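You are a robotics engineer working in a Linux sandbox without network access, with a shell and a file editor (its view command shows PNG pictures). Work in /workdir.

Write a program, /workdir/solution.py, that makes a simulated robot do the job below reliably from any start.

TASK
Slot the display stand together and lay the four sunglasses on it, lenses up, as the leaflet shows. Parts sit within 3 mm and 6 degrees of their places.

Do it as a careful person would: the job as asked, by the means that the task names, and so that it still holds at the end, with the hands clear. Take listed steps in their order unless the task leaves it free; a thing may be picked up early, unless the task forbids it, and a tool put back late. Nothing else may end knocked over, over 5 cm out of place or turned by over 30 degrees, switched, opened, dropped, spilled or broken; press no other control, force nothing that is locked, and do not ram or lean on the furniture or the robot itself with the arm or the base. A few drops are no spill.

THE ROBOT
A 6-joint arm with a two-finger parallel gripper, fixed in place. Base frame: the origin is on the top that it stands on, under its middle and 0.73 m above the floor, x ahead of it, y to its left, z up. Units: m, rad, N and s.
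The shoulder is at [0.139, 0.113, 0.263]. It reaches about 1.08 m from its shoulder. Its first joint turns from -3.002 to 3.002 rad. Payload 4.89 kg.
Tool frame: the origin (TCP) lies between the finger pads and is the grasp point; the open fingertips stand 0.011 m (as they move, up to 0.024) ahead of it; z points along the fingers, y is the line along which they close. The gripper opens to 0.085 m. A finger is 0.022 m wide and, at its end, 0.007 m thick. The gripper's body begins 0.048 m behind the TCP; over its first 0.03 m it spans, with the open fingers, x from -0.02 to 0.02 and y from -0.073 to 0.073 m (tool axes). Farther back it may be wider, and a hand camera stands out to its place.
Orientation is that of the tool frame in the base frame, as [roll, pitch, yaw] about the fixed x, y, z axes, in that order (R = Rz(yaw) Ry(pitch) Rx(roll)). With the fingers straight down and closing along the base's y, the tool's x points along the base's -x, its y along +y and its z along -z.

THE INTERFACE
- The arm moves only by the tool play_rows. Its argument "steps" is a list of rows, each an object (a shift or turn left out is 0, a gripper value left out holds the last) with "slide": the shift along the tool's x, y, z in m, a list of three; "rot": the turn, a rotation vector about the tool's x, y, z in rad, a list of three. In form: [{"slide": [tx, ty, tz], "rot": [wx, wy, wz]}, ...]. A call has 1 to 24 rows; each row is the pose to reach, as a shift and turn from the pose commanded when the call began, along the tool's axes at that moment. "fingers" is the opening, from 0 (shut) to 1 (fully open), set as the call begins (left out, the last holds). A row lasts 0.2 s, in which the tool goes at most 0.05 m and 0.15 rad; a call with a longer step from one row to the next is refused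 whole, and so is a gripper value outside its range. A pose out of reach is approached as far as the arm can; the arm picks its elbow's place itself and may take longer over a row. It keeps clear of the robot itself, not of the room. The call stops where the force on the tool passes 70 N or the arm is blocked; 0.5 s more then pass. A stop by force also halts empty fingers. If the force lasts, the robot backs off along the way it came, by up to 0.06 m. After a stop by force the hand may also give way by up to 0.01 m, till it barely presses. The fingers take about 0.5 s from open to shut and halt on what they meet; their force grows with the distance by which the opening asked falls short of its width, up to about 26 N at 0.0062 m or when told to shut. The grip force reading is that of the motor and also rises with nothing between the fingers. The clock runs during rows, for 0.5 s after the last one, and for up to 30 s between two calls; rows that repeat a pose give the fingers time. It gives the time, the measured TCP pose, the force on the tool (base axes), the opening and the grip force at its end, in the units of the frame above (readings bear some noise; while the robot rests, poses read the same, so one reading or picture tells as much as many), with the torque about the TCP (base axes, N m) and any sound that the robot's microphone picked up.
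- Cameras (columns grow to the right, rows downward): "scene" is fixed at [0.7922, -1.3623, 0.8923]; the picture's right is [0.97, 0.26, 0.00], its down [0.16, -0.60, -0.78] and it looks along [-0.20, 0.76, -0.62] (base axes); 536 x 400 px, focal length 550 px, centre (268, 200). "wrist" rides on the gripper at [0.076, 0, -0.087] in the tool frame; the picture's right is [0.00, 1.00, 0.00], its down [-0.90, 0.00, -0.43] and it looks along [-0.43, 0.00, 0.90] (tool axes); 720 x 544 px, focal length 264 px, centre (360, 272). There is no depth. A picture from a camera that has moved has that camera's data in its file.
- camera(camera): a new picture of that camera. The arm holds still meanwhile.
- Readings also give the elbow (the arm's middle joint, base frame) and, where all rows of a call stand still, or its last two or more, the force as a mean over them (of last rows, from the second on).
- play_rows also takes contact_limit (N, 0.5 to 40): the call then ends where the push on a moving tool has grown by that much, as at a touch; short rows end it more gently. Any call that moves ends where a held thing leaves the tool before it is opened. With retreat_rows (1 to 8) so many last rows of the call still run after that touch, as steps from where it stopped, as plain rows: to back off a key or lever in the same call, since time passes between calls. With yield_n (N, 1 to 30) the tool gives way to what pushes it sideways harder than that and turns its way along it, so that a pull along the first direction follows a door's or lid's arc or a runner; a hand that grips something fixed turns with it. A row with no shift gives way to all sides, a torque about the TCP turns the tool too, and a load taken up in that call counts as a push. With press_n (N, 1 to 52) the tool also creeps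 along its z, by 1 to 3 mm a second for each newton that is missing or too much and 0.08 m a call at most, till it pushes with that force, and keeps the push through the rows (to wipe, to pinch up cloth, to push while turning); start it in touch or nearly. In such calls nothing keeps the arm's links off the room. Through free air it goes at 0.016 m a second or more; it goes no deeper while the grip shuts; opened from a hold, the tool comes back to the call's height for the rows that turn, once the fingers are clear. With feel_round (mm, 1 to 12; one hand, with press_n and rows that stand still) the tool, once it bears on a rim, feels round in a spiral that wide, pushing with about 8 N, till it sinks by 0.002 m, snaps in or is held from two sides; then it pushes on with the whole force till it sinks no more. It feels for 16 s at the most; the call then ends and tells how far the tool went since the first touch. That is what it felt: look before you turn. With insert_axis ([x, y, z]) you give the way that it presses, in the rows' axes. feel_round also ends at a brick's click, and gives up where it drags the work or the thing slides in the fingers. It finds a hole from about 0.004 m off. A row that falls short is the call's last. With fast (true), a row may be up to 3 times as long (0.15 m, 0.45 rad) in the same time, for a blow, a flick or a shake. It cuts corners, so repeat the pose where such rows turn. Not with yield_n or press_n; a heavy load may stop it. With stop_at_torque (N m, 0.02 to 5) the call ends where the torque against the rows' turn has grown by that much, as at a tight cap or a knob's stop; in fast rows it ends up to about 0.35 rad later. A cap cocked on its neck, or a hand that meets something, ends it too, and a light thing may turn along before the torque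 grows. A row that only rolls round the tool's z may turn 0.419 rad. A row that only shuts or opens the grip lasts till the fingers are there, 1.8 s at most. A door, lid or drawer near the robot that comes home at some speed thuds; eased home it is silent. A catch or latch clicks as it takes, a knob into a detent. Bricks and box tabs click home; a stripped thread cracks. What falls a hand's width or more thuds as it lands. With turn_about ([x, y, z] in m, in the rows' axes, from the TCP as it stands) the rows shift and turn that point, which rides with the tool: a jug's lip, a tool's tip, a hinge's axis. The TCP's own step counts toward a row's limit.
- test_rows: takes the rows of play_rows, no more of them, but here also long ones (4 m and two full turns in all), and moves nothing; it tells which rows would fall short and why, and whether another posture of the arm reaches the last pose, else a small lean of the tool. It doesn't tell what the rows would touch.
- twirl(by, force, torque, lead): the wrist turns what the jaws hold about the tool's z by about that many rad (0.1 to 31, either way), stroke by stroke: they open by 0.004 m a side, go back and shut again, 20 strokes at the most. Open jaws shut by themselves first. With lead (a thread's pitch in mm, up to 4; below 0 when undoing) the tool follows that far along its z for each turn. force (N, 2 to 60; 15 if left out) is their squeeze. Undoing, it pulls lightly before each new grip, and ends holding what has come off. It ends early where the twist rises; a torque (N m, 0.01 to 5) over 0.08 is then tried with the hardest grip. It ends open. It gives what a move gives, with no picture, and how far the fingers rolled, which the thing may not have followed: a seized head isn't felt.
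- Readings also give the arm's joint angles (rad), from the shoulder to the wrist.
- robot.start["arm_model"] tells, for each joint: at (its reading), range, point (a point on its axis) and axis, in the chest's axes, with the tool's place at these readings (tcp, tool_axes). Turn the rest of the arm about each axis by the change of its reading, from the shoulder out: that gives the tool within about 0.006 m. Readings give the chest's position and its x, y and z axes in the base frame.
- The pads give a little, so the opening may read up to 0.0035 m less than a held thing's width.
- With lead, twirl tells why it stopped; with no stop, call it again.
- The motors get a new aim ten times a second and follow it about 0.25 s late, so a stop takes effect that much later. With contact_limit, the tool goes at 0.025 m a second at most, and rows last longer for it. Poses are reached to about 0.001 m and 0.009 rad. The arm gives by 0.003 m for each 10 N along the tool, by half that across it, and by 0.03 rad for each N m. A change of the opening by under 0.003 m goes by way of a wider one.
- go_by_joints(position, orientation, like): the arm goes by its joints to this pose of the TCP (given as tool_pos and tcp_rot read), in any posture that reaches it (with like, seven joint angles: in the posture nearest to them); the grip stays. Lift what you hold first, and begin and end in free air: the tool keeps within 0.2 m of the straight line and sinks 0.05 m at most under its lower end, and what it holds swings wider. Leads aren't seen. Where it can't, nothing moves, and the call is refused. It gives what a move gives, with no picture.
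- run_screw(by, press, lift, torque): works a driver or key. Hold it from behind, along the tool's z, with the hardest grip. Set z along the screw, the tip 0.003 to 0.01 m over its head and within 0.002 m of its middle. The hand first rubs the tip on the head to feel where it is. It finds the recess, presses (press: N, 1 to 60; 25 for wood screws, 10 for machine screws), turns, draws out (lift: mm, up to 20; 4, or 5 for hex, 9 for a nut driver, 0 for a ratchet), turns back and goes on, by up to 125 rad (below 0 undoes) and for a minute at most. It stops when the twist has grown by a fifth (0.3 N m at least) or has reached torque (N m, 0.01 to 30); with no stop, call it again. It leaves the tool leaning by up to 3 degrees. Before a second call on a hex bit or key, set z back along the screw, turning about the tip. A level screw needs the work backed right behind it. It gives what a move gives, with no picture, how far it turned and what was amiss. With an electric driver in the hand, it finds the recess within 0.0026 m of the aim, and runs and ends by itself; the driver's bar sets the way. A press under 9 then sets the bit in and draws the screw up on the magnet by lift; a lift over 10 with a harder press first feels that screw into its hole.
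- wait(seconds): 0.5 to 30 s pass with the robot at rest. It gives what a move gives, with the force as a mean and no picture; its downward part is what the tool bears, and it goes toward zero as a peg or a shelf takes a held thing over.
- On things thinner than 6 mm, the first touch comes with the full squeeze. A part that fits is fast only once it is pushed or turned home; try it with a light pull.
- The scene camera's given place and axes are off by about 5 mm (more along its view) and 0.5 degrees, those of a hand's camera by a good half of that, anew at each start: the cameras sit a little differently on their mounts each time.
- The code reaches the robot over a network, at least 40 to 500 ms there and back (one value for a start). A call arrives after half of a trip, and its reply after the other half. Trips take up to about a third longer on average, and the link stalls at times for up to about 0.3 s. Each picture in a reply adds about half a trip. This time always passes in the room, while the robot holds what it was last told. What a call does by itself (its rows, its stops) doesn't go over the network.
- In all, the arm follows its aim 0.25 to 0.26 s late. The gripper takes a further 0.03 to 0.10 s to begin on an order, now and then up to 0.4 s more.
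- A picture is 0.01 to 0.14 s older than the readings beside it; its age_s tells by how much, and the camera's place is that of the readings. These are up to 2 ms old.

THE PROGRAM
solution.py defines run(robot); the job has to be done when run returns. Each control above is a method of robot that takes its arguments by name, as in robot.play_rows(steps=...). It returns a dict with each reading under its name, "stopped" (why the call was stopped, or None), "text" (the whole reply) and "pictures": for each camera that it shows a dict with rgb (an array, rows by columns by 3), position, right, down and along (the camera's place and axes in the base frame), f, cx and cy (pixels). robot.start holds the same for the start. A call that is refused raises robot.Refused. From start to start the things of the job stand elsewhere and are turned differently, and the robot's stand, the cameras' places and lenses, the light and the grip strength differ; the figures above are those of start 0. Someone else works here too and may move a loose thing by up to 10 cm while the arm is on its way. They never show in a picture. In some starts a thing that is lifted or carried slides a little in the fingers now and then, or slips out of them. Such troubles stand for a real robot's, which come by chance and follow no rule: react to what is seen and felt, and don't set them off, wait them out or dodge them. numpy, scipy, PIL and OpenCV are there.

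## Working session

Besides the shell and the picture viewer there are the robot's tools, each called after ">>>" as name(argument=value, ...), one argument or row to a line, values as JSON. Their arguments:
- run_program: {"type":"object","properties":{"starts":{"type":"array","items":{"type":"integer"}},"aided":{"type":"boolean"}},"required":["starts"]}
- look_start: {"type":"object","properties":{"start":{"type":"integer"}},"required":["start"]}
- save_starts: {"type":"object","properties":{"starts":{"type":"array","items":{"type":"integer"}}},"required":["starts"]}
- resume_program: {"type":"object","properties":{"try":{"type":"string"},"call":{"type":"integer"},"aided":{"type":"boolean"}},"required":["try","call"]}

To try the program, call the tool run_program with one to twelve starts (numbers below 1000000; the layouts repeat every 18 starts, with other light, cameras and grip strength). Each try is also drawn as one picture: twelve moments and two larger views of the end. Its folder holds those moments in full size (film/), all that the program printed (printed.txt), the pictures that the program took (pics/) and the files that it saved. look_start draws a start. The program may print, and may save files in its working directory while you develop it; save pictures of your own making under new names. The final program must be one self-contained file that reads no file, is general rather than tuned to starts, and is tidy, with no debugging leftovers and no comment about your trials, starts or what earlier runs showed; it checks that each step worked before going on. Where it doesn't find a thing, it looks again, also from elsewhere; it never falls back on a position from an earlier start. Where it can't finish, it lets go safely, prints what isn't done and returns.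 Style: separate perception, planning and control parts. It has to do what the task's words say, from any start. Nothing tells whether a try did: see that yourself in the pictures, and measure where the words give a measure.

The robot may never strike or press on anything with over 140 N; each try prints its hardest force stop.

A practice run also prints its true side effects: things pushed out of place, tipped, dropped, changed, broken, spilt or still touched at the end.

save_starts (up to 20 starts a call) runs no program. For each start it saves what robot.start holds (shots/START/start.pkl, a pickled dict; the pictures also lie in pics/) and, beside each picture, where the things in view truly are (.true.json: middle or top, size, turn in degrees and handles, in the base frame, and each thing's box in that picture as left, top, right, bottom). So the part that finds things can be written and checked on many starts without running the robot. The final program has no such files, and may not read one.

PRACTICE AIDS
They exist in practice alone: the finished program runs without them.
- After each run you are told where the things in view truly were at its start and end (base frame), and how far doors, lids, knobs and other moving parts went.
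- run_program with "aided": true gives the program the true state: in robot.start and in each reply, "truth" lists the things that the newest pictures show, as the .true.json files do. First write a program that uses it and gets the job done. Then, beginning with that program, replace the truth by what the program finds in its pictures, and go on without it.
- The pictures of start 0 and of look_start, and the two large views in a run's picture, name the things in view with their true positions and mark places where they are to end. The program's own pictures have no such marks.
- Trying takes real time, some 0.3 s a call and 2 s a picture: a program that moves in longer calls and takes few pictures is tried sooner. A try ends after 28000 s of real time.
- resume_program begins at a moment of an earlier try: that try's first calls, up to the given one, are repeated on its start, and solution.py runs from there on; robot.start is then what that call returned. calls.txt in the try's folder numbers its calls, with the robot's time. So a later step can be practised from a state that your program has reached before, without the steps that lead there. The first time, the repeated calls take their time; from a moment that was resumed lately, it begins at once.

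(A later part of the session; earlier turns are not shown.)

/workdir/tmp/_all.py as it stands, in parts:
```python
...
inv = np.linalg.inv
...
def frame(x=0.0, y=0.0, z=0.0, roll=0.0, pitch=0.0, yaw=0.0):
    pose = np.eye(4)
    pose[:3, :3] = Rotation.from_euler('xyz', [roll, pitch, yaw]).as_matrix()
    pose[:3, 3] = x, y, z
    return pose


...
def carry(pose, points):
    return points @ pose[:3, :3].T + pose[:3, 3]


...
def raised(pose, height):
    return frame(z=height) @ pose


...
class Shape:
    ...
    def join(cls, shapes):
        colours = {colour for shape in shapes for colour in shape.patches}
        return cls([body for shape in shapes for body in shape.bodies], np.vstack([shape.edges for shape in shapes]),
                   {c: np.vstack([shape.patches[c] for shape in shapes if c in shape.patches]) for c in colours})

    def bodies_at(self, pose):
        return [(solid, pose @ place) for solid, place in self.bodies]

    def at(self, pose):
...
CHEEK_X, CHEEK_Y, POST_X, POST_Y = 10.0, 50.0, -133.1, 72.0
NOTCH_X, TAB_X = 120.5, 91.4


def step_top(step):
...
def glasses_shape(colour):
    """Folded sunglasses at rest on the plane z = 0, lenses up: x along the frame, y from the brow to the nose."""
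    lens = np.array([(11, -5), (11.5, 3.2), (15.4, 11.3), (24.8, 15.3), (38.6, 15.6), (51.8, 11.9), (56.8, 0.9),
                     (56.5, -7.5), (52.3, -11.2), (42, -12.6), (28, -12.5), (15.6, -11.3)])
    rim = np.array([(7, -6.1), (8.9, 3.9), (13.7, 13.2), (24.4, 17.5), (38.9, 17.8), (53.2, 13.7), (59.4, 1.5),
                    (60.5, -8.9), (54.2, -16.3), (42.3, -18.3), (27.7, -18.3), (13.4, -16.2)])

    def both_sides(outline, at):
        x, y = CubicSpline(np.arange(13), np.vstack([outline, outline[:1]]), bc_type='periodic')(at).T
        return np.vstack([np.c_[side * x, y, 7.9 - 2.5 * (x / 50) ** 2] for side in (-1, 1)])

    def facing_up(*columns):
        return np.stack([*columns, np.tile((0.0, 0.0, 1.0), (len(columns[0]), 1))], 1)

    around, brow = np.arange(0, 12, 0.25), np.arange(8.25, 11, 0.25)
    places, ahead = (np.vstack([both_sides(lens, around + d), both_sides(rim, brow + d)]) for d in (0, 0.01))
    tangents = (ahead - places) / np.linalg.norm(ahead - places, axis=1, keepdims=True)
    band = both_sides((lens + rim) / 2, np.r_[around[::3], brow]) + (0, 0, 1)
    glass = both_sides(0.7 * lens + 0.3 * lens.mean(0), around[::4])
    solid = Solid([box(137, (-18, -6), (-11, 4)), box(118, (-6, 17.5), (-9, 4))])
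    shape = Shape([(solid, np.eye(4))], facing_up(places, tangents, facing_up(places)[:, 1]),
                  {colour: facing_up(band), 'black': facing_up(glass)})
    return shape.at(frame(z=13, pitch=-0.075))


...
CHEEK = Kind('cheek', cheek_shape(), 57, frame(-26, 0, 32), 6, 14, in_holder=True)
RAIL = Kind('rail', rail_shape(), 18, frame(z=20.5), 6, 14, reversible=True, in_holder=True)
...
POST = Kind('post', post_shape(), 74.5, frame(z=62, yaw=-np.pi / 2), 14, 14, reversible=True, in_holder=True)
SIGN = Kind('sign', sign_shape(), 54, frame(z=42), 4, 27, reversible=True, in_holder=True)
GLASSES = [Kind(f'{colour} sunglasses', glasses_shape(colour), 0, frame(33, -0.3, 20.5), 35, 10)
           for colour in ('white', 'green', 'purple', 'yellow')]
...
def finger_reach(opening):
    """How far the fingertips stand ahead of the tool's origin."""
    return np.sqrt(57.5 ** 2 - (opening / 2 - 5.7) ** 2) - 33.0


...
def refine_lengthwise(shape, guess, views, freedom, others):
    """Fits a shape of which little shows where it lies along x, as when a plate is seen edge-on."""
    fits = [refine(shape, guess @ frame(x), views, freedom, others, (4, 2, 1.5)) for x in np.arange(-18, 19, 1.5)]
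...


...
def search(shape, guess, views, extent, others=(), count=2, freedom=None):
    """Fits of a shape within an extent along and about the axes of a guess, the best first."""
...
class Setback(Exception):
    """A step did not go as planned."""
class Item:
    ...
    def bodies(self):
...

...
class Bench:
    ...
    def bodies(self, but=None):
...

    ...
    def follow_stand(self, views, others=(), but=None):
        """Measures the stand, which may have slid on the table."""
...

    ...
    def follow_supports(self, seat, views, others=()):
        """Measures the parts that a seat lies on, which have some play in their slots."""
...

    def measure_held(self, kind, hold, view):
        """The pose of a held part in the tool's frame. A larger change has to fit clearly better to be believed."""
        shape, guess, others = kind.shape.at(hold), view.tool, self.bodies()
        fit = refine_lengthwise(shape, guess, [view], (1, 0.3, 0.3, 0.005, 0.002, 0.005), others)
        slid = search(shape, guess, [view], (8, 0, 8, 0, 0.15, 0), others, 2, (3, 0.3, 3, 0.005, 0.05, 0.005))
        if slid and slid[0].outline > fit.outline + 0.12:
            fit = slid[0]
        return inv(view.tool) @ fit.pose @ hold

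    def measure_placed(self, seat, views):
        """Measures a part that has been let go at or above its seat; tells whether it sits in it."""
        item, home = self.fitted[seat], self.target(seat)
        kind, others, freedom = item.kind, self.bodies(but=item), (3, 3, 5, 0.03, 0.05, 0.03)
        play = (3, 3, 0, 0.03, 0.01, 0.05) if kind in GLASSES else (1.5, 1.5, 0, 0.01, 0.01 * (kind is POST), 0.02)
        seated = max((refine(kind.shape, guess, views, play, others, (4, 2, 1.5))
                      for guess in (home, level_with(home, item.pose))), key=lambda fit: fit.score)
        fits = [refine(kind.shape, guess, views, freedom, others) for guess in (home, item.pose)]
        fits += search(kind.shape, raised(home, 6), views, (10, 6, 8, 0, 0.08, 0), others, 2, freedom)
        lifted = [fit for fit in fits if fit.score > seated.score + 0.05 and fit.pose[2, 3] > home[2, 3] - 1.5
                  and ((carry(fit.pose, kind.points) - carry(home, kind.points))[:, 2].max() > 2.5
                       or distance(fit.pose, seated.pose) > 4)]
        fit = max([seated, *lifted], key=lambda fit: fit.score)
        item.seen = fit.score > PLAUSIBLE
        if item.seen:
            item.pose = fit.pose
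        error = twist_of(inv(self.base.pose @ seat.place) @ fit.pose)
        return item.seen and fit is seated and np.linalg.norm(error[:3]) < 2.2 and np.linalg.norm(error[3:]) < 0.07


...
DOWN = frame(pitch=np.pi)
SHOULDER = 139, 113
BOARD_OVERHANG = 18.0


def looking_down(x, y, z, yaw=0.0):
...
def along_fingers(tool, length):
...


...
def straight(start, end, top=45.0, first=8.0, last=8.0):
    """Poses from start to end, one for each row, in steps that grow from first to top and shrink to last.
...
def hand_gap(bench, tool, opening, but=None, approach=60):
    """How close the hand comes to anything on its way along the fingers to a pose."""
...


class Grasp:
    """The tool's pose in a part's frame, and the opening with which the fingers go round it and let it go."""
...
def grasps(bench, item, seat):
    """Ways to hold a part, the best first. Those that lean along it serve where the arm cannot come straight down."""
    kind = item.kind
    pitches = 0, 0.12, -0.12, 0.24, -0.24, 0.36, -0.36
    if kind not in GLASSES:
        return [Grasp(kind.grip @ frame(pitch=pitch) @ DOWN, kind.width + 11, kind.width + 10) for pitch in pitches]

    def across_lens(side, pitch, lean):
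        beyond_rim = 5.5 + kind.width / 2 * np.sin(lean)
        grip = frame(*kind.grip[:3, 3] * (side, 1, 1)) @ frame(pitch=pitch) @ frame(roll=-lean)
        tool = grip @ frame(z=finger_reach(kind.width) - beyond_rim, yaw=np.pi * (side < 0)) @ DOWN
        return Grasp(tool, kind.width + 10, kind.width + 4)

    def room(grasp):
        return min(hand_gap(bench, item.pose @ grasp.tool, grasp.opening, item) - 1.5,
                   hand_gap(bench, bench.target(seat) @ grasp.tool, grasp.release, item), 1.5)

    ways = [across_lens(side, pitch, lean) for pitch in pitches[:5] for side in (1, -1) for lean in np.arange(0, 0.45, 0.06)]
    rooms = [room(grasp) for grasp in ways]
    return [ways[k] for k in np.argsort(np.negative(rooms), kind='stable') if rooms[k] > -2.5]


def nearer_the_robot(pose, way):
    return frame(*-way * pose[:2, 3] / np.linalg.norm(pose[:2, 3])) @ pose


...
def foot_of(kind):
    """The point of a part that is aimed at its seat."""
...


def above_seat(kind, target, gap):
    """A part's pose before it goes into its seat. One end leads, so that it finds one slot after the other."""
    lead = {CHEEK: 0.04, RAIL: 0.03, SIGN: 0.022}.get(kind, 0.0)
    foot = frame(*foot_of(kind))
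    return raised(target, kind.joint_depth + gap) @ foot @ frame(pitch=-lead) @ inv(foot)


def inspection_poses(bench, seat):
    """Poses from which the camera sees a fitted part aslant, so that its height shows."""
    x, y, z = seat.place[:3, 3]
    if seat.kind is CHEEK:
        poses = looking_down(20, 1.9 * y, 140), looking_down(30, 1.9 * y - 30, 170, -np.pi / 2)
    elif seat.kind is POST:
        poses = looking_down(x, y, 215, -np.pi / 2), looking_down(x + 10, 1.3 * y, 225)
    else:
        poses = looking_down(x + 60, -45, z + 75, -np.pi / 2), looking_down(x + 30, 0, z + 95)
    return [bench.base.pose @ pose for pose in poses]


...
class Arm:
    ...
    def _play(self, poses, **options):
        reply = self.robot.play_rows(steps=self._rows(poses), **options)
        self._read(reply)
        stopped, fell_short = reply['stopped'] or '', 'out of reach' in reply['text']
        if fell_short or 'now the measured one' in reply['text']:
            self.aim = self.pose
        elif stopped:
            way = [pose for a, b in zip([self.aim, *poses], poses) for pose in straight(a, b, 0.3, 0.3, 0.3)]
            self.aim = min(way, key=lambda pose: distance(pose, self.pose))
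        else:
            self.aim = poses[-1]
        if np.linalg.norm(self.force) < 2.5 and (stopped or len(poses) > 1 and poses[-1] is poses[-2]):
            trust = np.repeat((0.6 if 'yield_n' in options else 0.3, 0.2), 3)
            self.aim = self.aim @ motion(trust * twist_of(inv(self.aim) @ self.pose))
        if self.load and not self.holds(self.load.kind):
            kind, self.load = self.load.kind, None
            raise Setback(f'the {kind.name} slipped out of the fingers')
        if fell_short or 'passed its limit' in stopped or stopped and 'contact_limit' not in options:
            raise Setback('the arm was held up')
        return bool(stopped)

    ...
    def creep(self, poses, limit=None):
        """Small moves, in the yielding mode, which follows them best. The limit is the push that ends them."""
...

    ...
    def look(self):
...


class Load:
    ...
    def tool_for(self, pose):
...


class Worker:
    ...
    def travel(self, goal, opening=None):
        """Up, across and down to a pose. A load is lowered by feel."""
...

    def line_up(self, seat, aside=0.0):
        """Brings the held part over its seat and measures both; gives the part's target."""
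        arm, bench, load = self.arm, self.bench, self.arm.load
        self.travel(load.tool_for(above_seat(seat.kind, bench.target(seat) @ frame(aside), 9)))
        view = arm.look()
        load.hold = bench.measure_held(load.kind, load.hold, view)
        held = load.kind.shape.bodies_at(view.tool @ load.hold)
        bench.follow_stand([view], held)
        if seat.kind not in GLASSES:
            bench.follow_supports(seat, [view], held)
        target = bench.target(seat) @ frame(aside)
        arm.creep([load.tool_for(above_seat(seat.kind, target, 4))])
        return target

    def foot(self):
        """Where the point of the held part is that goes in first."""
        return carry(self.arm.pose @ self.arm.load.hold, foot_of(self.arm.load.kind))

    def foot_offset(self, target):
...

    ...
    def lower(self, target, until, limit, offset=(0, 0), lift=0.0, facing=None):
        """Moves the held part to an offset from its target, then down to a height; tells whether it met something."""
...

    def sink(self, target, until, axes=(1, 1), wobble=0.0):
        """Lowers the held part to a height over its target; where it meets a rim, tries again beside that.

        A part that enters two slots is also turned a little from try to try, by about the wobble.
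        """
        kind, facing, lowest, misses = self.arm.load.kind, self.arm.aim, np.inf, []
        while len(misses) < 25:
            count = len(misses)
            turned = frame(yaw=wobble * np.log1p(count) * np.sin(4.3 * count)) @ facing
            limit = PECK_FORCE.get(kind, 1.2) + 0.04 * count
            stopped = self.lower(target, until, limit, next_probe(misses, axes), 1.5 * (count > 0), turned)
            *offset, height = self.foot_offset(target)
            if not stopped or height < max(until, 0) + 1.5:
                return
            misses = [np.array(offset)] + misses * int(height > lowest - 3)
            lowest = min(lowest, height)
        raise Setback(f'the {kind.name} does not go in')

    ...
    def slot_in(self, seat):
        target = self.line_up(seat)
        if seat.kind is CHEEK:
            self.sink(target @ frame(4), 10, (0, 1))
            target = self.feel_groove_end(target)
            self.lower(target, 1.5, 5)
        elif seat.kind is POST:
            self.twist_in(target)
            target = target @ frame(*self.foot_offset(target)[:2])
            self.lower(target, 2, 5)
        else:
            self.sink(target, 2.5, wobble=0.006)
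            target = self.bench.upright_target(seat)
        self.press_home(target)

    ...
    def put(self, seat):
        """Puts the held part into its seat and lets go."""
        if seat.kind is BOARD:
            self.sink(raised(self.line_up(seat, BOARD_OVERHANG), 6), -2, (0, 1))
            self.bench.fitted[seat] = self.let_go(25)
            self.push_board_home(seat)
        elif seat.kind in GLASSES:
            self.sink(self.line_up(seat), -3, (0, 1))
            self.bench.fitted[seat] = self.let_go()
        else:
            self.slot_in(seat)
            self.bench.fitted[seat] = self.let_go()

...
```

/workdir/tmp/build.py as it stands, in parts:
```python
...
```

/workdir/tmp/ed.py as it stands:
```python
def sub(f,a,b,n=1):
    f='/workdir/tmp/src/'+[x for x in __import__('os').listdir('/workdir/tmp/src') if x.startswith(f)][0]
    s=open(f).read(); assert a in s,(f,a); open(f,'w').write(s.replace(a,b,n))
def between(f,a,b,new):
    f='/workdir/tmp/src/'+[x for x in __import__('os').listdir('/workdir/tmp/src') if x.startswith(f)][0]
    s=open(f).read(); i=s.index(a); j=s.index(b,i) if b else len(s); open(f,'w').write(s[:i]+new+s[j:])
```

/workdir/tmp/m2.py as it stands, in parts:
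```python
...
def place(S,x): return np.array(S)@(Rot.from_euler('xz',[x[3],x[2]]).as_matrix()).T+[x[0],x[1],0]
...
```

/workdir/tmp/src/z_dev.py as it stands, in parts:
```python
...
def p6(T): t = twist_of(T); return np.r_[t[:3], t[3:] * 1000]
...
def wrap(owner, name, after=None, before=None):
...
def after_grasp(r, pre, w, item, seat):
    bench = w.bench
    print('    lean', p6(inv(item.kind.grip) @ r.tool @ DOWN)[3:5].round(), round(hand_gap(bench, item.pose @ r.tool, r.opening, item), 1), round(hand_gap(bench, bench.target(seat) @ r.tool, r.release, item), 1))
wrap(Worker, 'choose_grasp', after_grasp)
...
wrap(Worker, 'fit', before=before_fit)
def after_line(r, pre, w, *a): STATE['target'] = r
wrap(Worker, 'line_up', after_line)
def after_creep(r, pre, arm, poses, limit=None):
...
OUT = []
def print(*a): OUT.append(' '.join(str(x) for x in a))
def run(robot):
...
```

View /workdir/tmp/a.png

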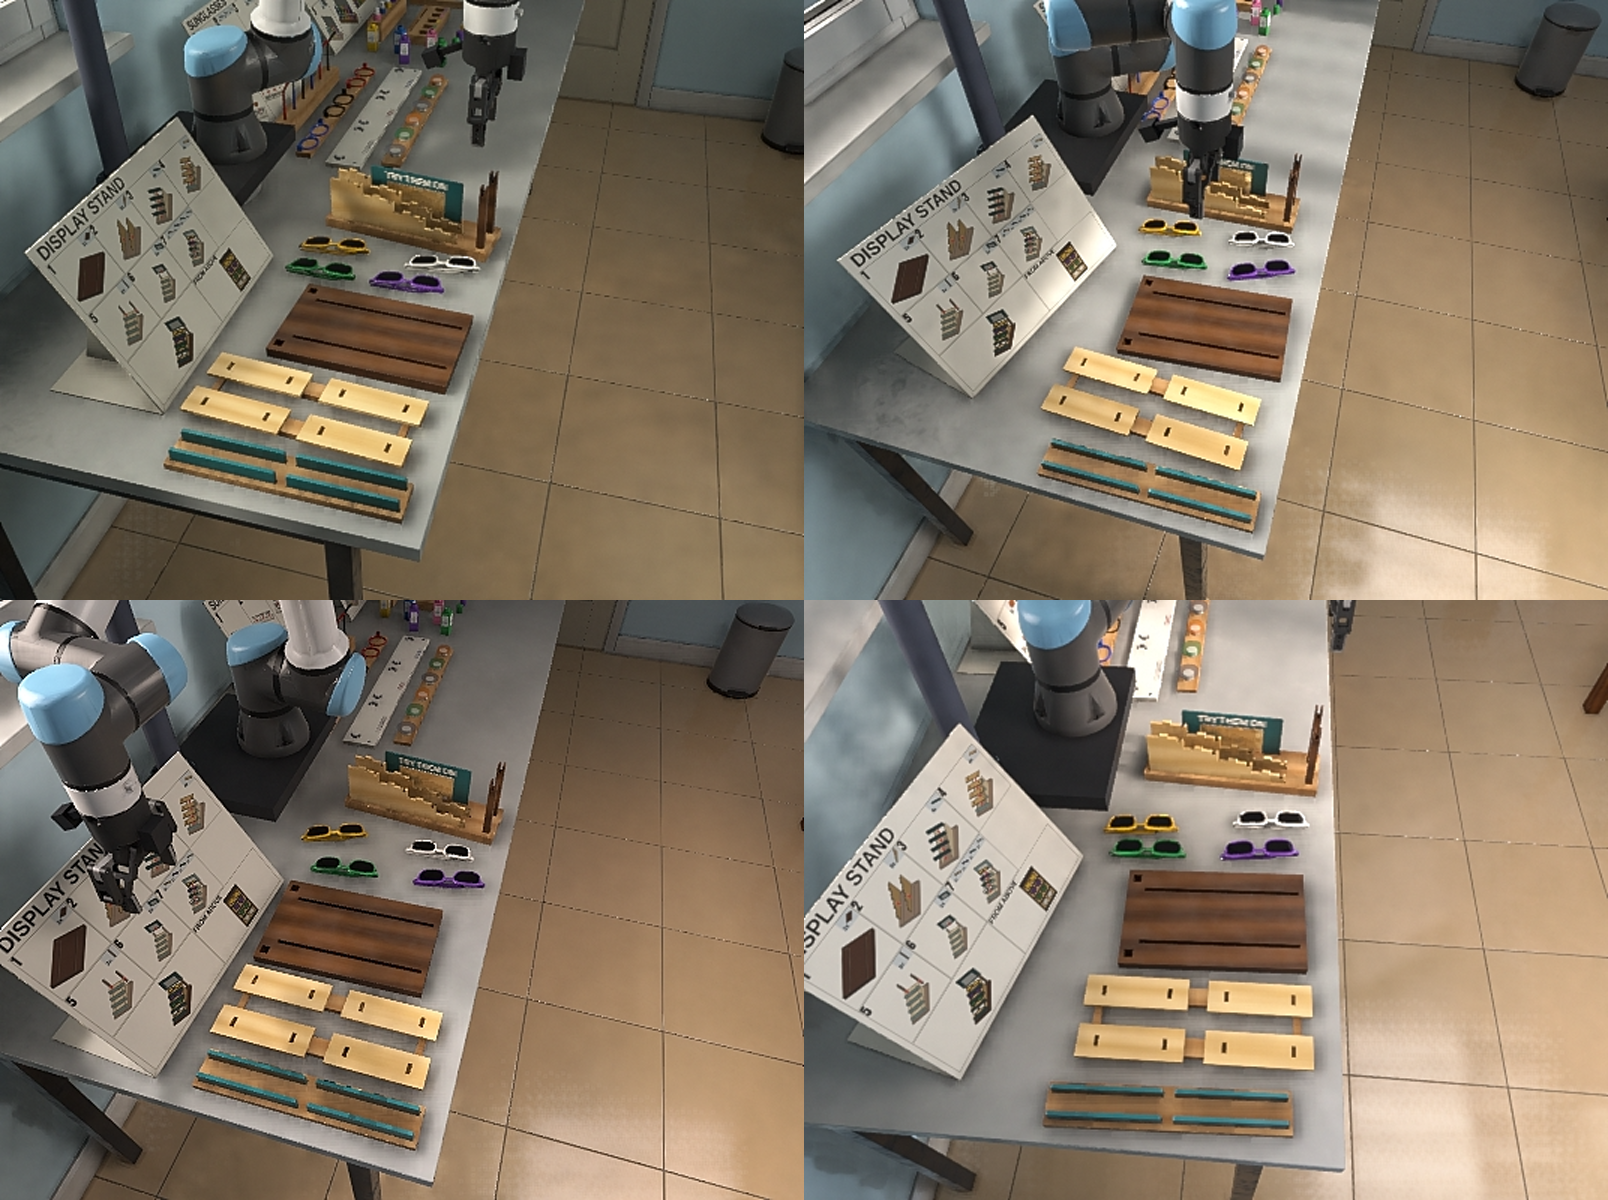

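```bash
cd /workdir/tmp
cat > p2.py <<'E'
from ed import *
between('d','''    pitches = 0, 0.12''','def nearer_the_robot','''    pitches = 0, 0.12, -0.12, 0.24, -0.24, 0.36, -0.36, 0.48, -0.48
    if kind not in GLASSES:
        return [Grasp(kind.grip @ frame(pitch=pitch) @ DOWN, kind.width + 11, kind.width + 10) for pitch in pitches]

    def across_lens(side, pitch, lean):
        beyond_rim = 5.5 + kind.width / 2 * np.sin(lean)
        lens = carry(GLASSES_AT_REST, np.array([33.3 * side, -0.3, 5]))
        grip = frame(*lens, pitch=pitch) @ frame(roll=-lean)
        tool = grip @ frame(z=finger_reach(kind.width) - beyond_rim, yaw=np.pi * (side < 0)) @ DOWN
        return Grasp(tool, kind.width + 10, kind.width + 4)

    def room(grasp):
        return min(hand_gap(bench, item.pose @ grasp.tool, grasp.opening, item) - 1.5,
                   hand_gap(bench, bench.target(seat) @ grasp.tool, grasp.release, item), 0.7)

    ways = [across_lens(*way) for way in itertools.product((1, -1), pitches, np.arange(0, 0.45, 0.06))]
    rooms = [room(grasp) for grasp in ways]
    return [ways[k] for k in np.argsort(np.negative(rooms), kind='stable') if rooms[k] > -2.5]


''')
sub('a','return shape.at(frame(z=13, pitch=-0.075))','return shape.at(GLASSES_AT_REST)')
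sub('a','NOTCH_X, TAB_X = 120.5, 91.4\n','NOTCH_X, TAB_X = 120.5, 91.4\nGLASSES_AT_REST = frame(z=13, pitch=-0.075)\n')
between('d','def above_seat','def inspection_poses','''def above_seat(kind, target, gap):
    """A part's pose before it goes into its seat. One end leads, so that it finds one slot after the other."""
    foot = frame(*foot_of(kind))
    return raised(target, kind.joint_depth + gap) @ foot @ frame(pitch=-LEAD.get(kind, 0.0)) @ inv(foot)


def flat_spot(seat):
    """A shift from a seat at which its part meets a flat face, and the height of its foot when it does."""
    along, across = {CHEEK: (4, 8), RAIL: (12, -10), POST: (0, 8), SIGN: (9, -4.7)}[seat.kind]
    lever = seat.supports[0].place[1, 3] + along + 3 if seat.supports else 0
    return frame(along, across), seat.kind.joint_depth + LEAD.get(seat.kind, 0.0) * lever


''')
sub('d','BOARD_OVERHANG = 18.0\n','BOARD_OVERHANG = 18.0\nLEAD = {CHEEK: 0.04, RAIL: 0.03, SIGN: 0.022}\n')
between('e','    def line_up(','    def foot(self)','''    def line_up(self, seat, aside):
        """Brings the held part over its seat, shifted aside, and measures both; gives the picture."""
        arm, bench, load = self.arm, self.bench, self.arm.load
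        self.travel(load.tool_for(above_seat(seat.kind, bench.target(seat) @ aside, 15)))
        view = arm.look()
        load.hold = bench.measure_held(load.kind, load.hold, view)
        held = load.kind.shape.bodies_at(view.tool @ load.hold)
        bench.follow_stand([view], held)
        if seat.kind not in GLASSES:
            bench.follow_supports(seat, [view], held)
        arm.creep([load.tool_for(above_seat(seat.kind, bench.target(seat) @ aside, 12))])
        return view

    def touch_off(self, seat):
        """Lines the held part up, feeling on the way how far it has slid down in the fingers, which shows badly."""
        arm, bench, load = self.arm, self.bench, self.arm.load
        aside, height = flat_spot(seat)
        view = self.line_up(seat, aside)
        spot = bench.target(seat) @ aside
        if not self.lower(spot, height - 8, 1.2):
            raise Setback(f'the {load.kind.name} does not meet the stand where it should')
        slide = self.foot_offset(spot)[2] - height
        load.hold = inv(arm.pose) @ raised(arm.pose @ load.hold, -slide)
        if abs(slide) > 1:
            load.hold = bench.measure_held(load.kind, load.hold, view, height_known=True)
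        arm.creep([raised(arm.aim, 4), load.tool_for(above_seat(seat.kind, bench.target(seat), 5))])

''')
sub('e','''        target = self.line_up(seat)
        if seat.kind is CHEEK:''','''        self.touch_off(seat)
        target = self.bench.target(seat)
        if seat.kind is CHEEK:''')
sub('e','''            self.sink(raised(self.line_up(seat, BOARD_OVERHANG), 6), -2, (0, 1))
''','''            self.line_up(seat, frame(BOARD_OVERHANG))
            self.sink(self.bench.target(seat) @ frame(BOARD_OVERHANG, 0, 6), -4, 5, (0, 1))
''')
sub('e','''            self.sink(self.line_up(seat), -3, (0, 1))
''','''            self.line_up(seat, frame())
            self.sink(self.bench.target(seat), -4, 5, (0, 1))
''')
sub('e','def sink(self, target, until, axes=(1, 1), wobble=0.0):','def sink(self, target, until, enough, axes=(1, 1), wobble=0.0):')
sub('e','"""Lowers the held part to a height over its target; where it meets a rim, tries again beside that.','"""Lowers the held part towards a height over its target; unless it gets low enough, tries beside that.')
sub('e','height < max(until, 0) + 1.5:','height < enough:')
sub('e','self.sink(target @ frame(4), 10, (0, 1))','self.sink(target @ frame(4), 10, 11.5, (0, 1))')
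sub('e','self.sink(target, 2.5, wobble=0.006)','self.sink(target, 2.5, 4, wobble=0.006)')
between('c','    def measure_held','    def measure_placed','''    def measure_held(self, kind, hold, view, height_known=False):
        """The pose of a held part in the tool's frame. A larger change has to fit clearly better to be believed."""
        shape, others = kind.shape.at(hold), self.bodies()
        fit = refine_lengthwise(shape, view.tool, [view], (1, 0.3, 0.3, 0.005, 0.002, 0.005), others)
        depth = 0 if height_known else 8
        slid = search(shape, along_fingers(view.tool, depth / 2), [view], (8, 0, depth, 0, 0.2, 0), others, 3,
                      (3, 0.3, 0.3 + depth / 3, 0.005, 0.05, 0.005))
        if slid and slid[0].outline > fit.outline + (0.12 if kind.in_holder else 0.05):
            fit = slid[0]
        return inv(view.tool) @ fit.pose @ hold

''')
sub('e','''        if fell_short or 'passed its limit' in stopped or stopped and 'contact_limit' not in options:''','''        if 'left the tool' in stopped and not self.load:
            return self._play(straight(self.aim, poses[-1], 25), **options)
        if fell_short or 'passed its limit' in stopped or stopped and 'contact_limit' not in options:''')
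sub('z','''def after_line(r, pre, w, *a): STATE['target'] = r
wrap(Worker, 'line_up', after_line)''','''def after_line(r, pre, w, seat, aside): STATE['target'] = w.bench.target(seat) @ (np.eye(4) if seat.kind.in_holder else aside)
wrap(Worker, 'line_up', after_line)
def after_touch(r, pre, w, seat): print('    hold', p6(w.arm.load.hold @ w.arm.load.grasp.tool))
wrap(Worker, 'touch_off', after_touch)''')
sub('z',"p6(inv(item.kind.grip) @ r.tool @ DOWN)[3:5].round()","r.tool[:3, 3].round(), (100 * r.tool[:3, 2]).round()")
sub('z',"OUT.append(' '.join(str(x) for x in a))","OUT.append(' '.join(str(x) for x in a) + ('' if str(a[0])[0] in ' =' else f' @{STATE[\"calls\"]}'))")
E
python3 p2.py; python3 build.py dev
```

```text
(no output)
```

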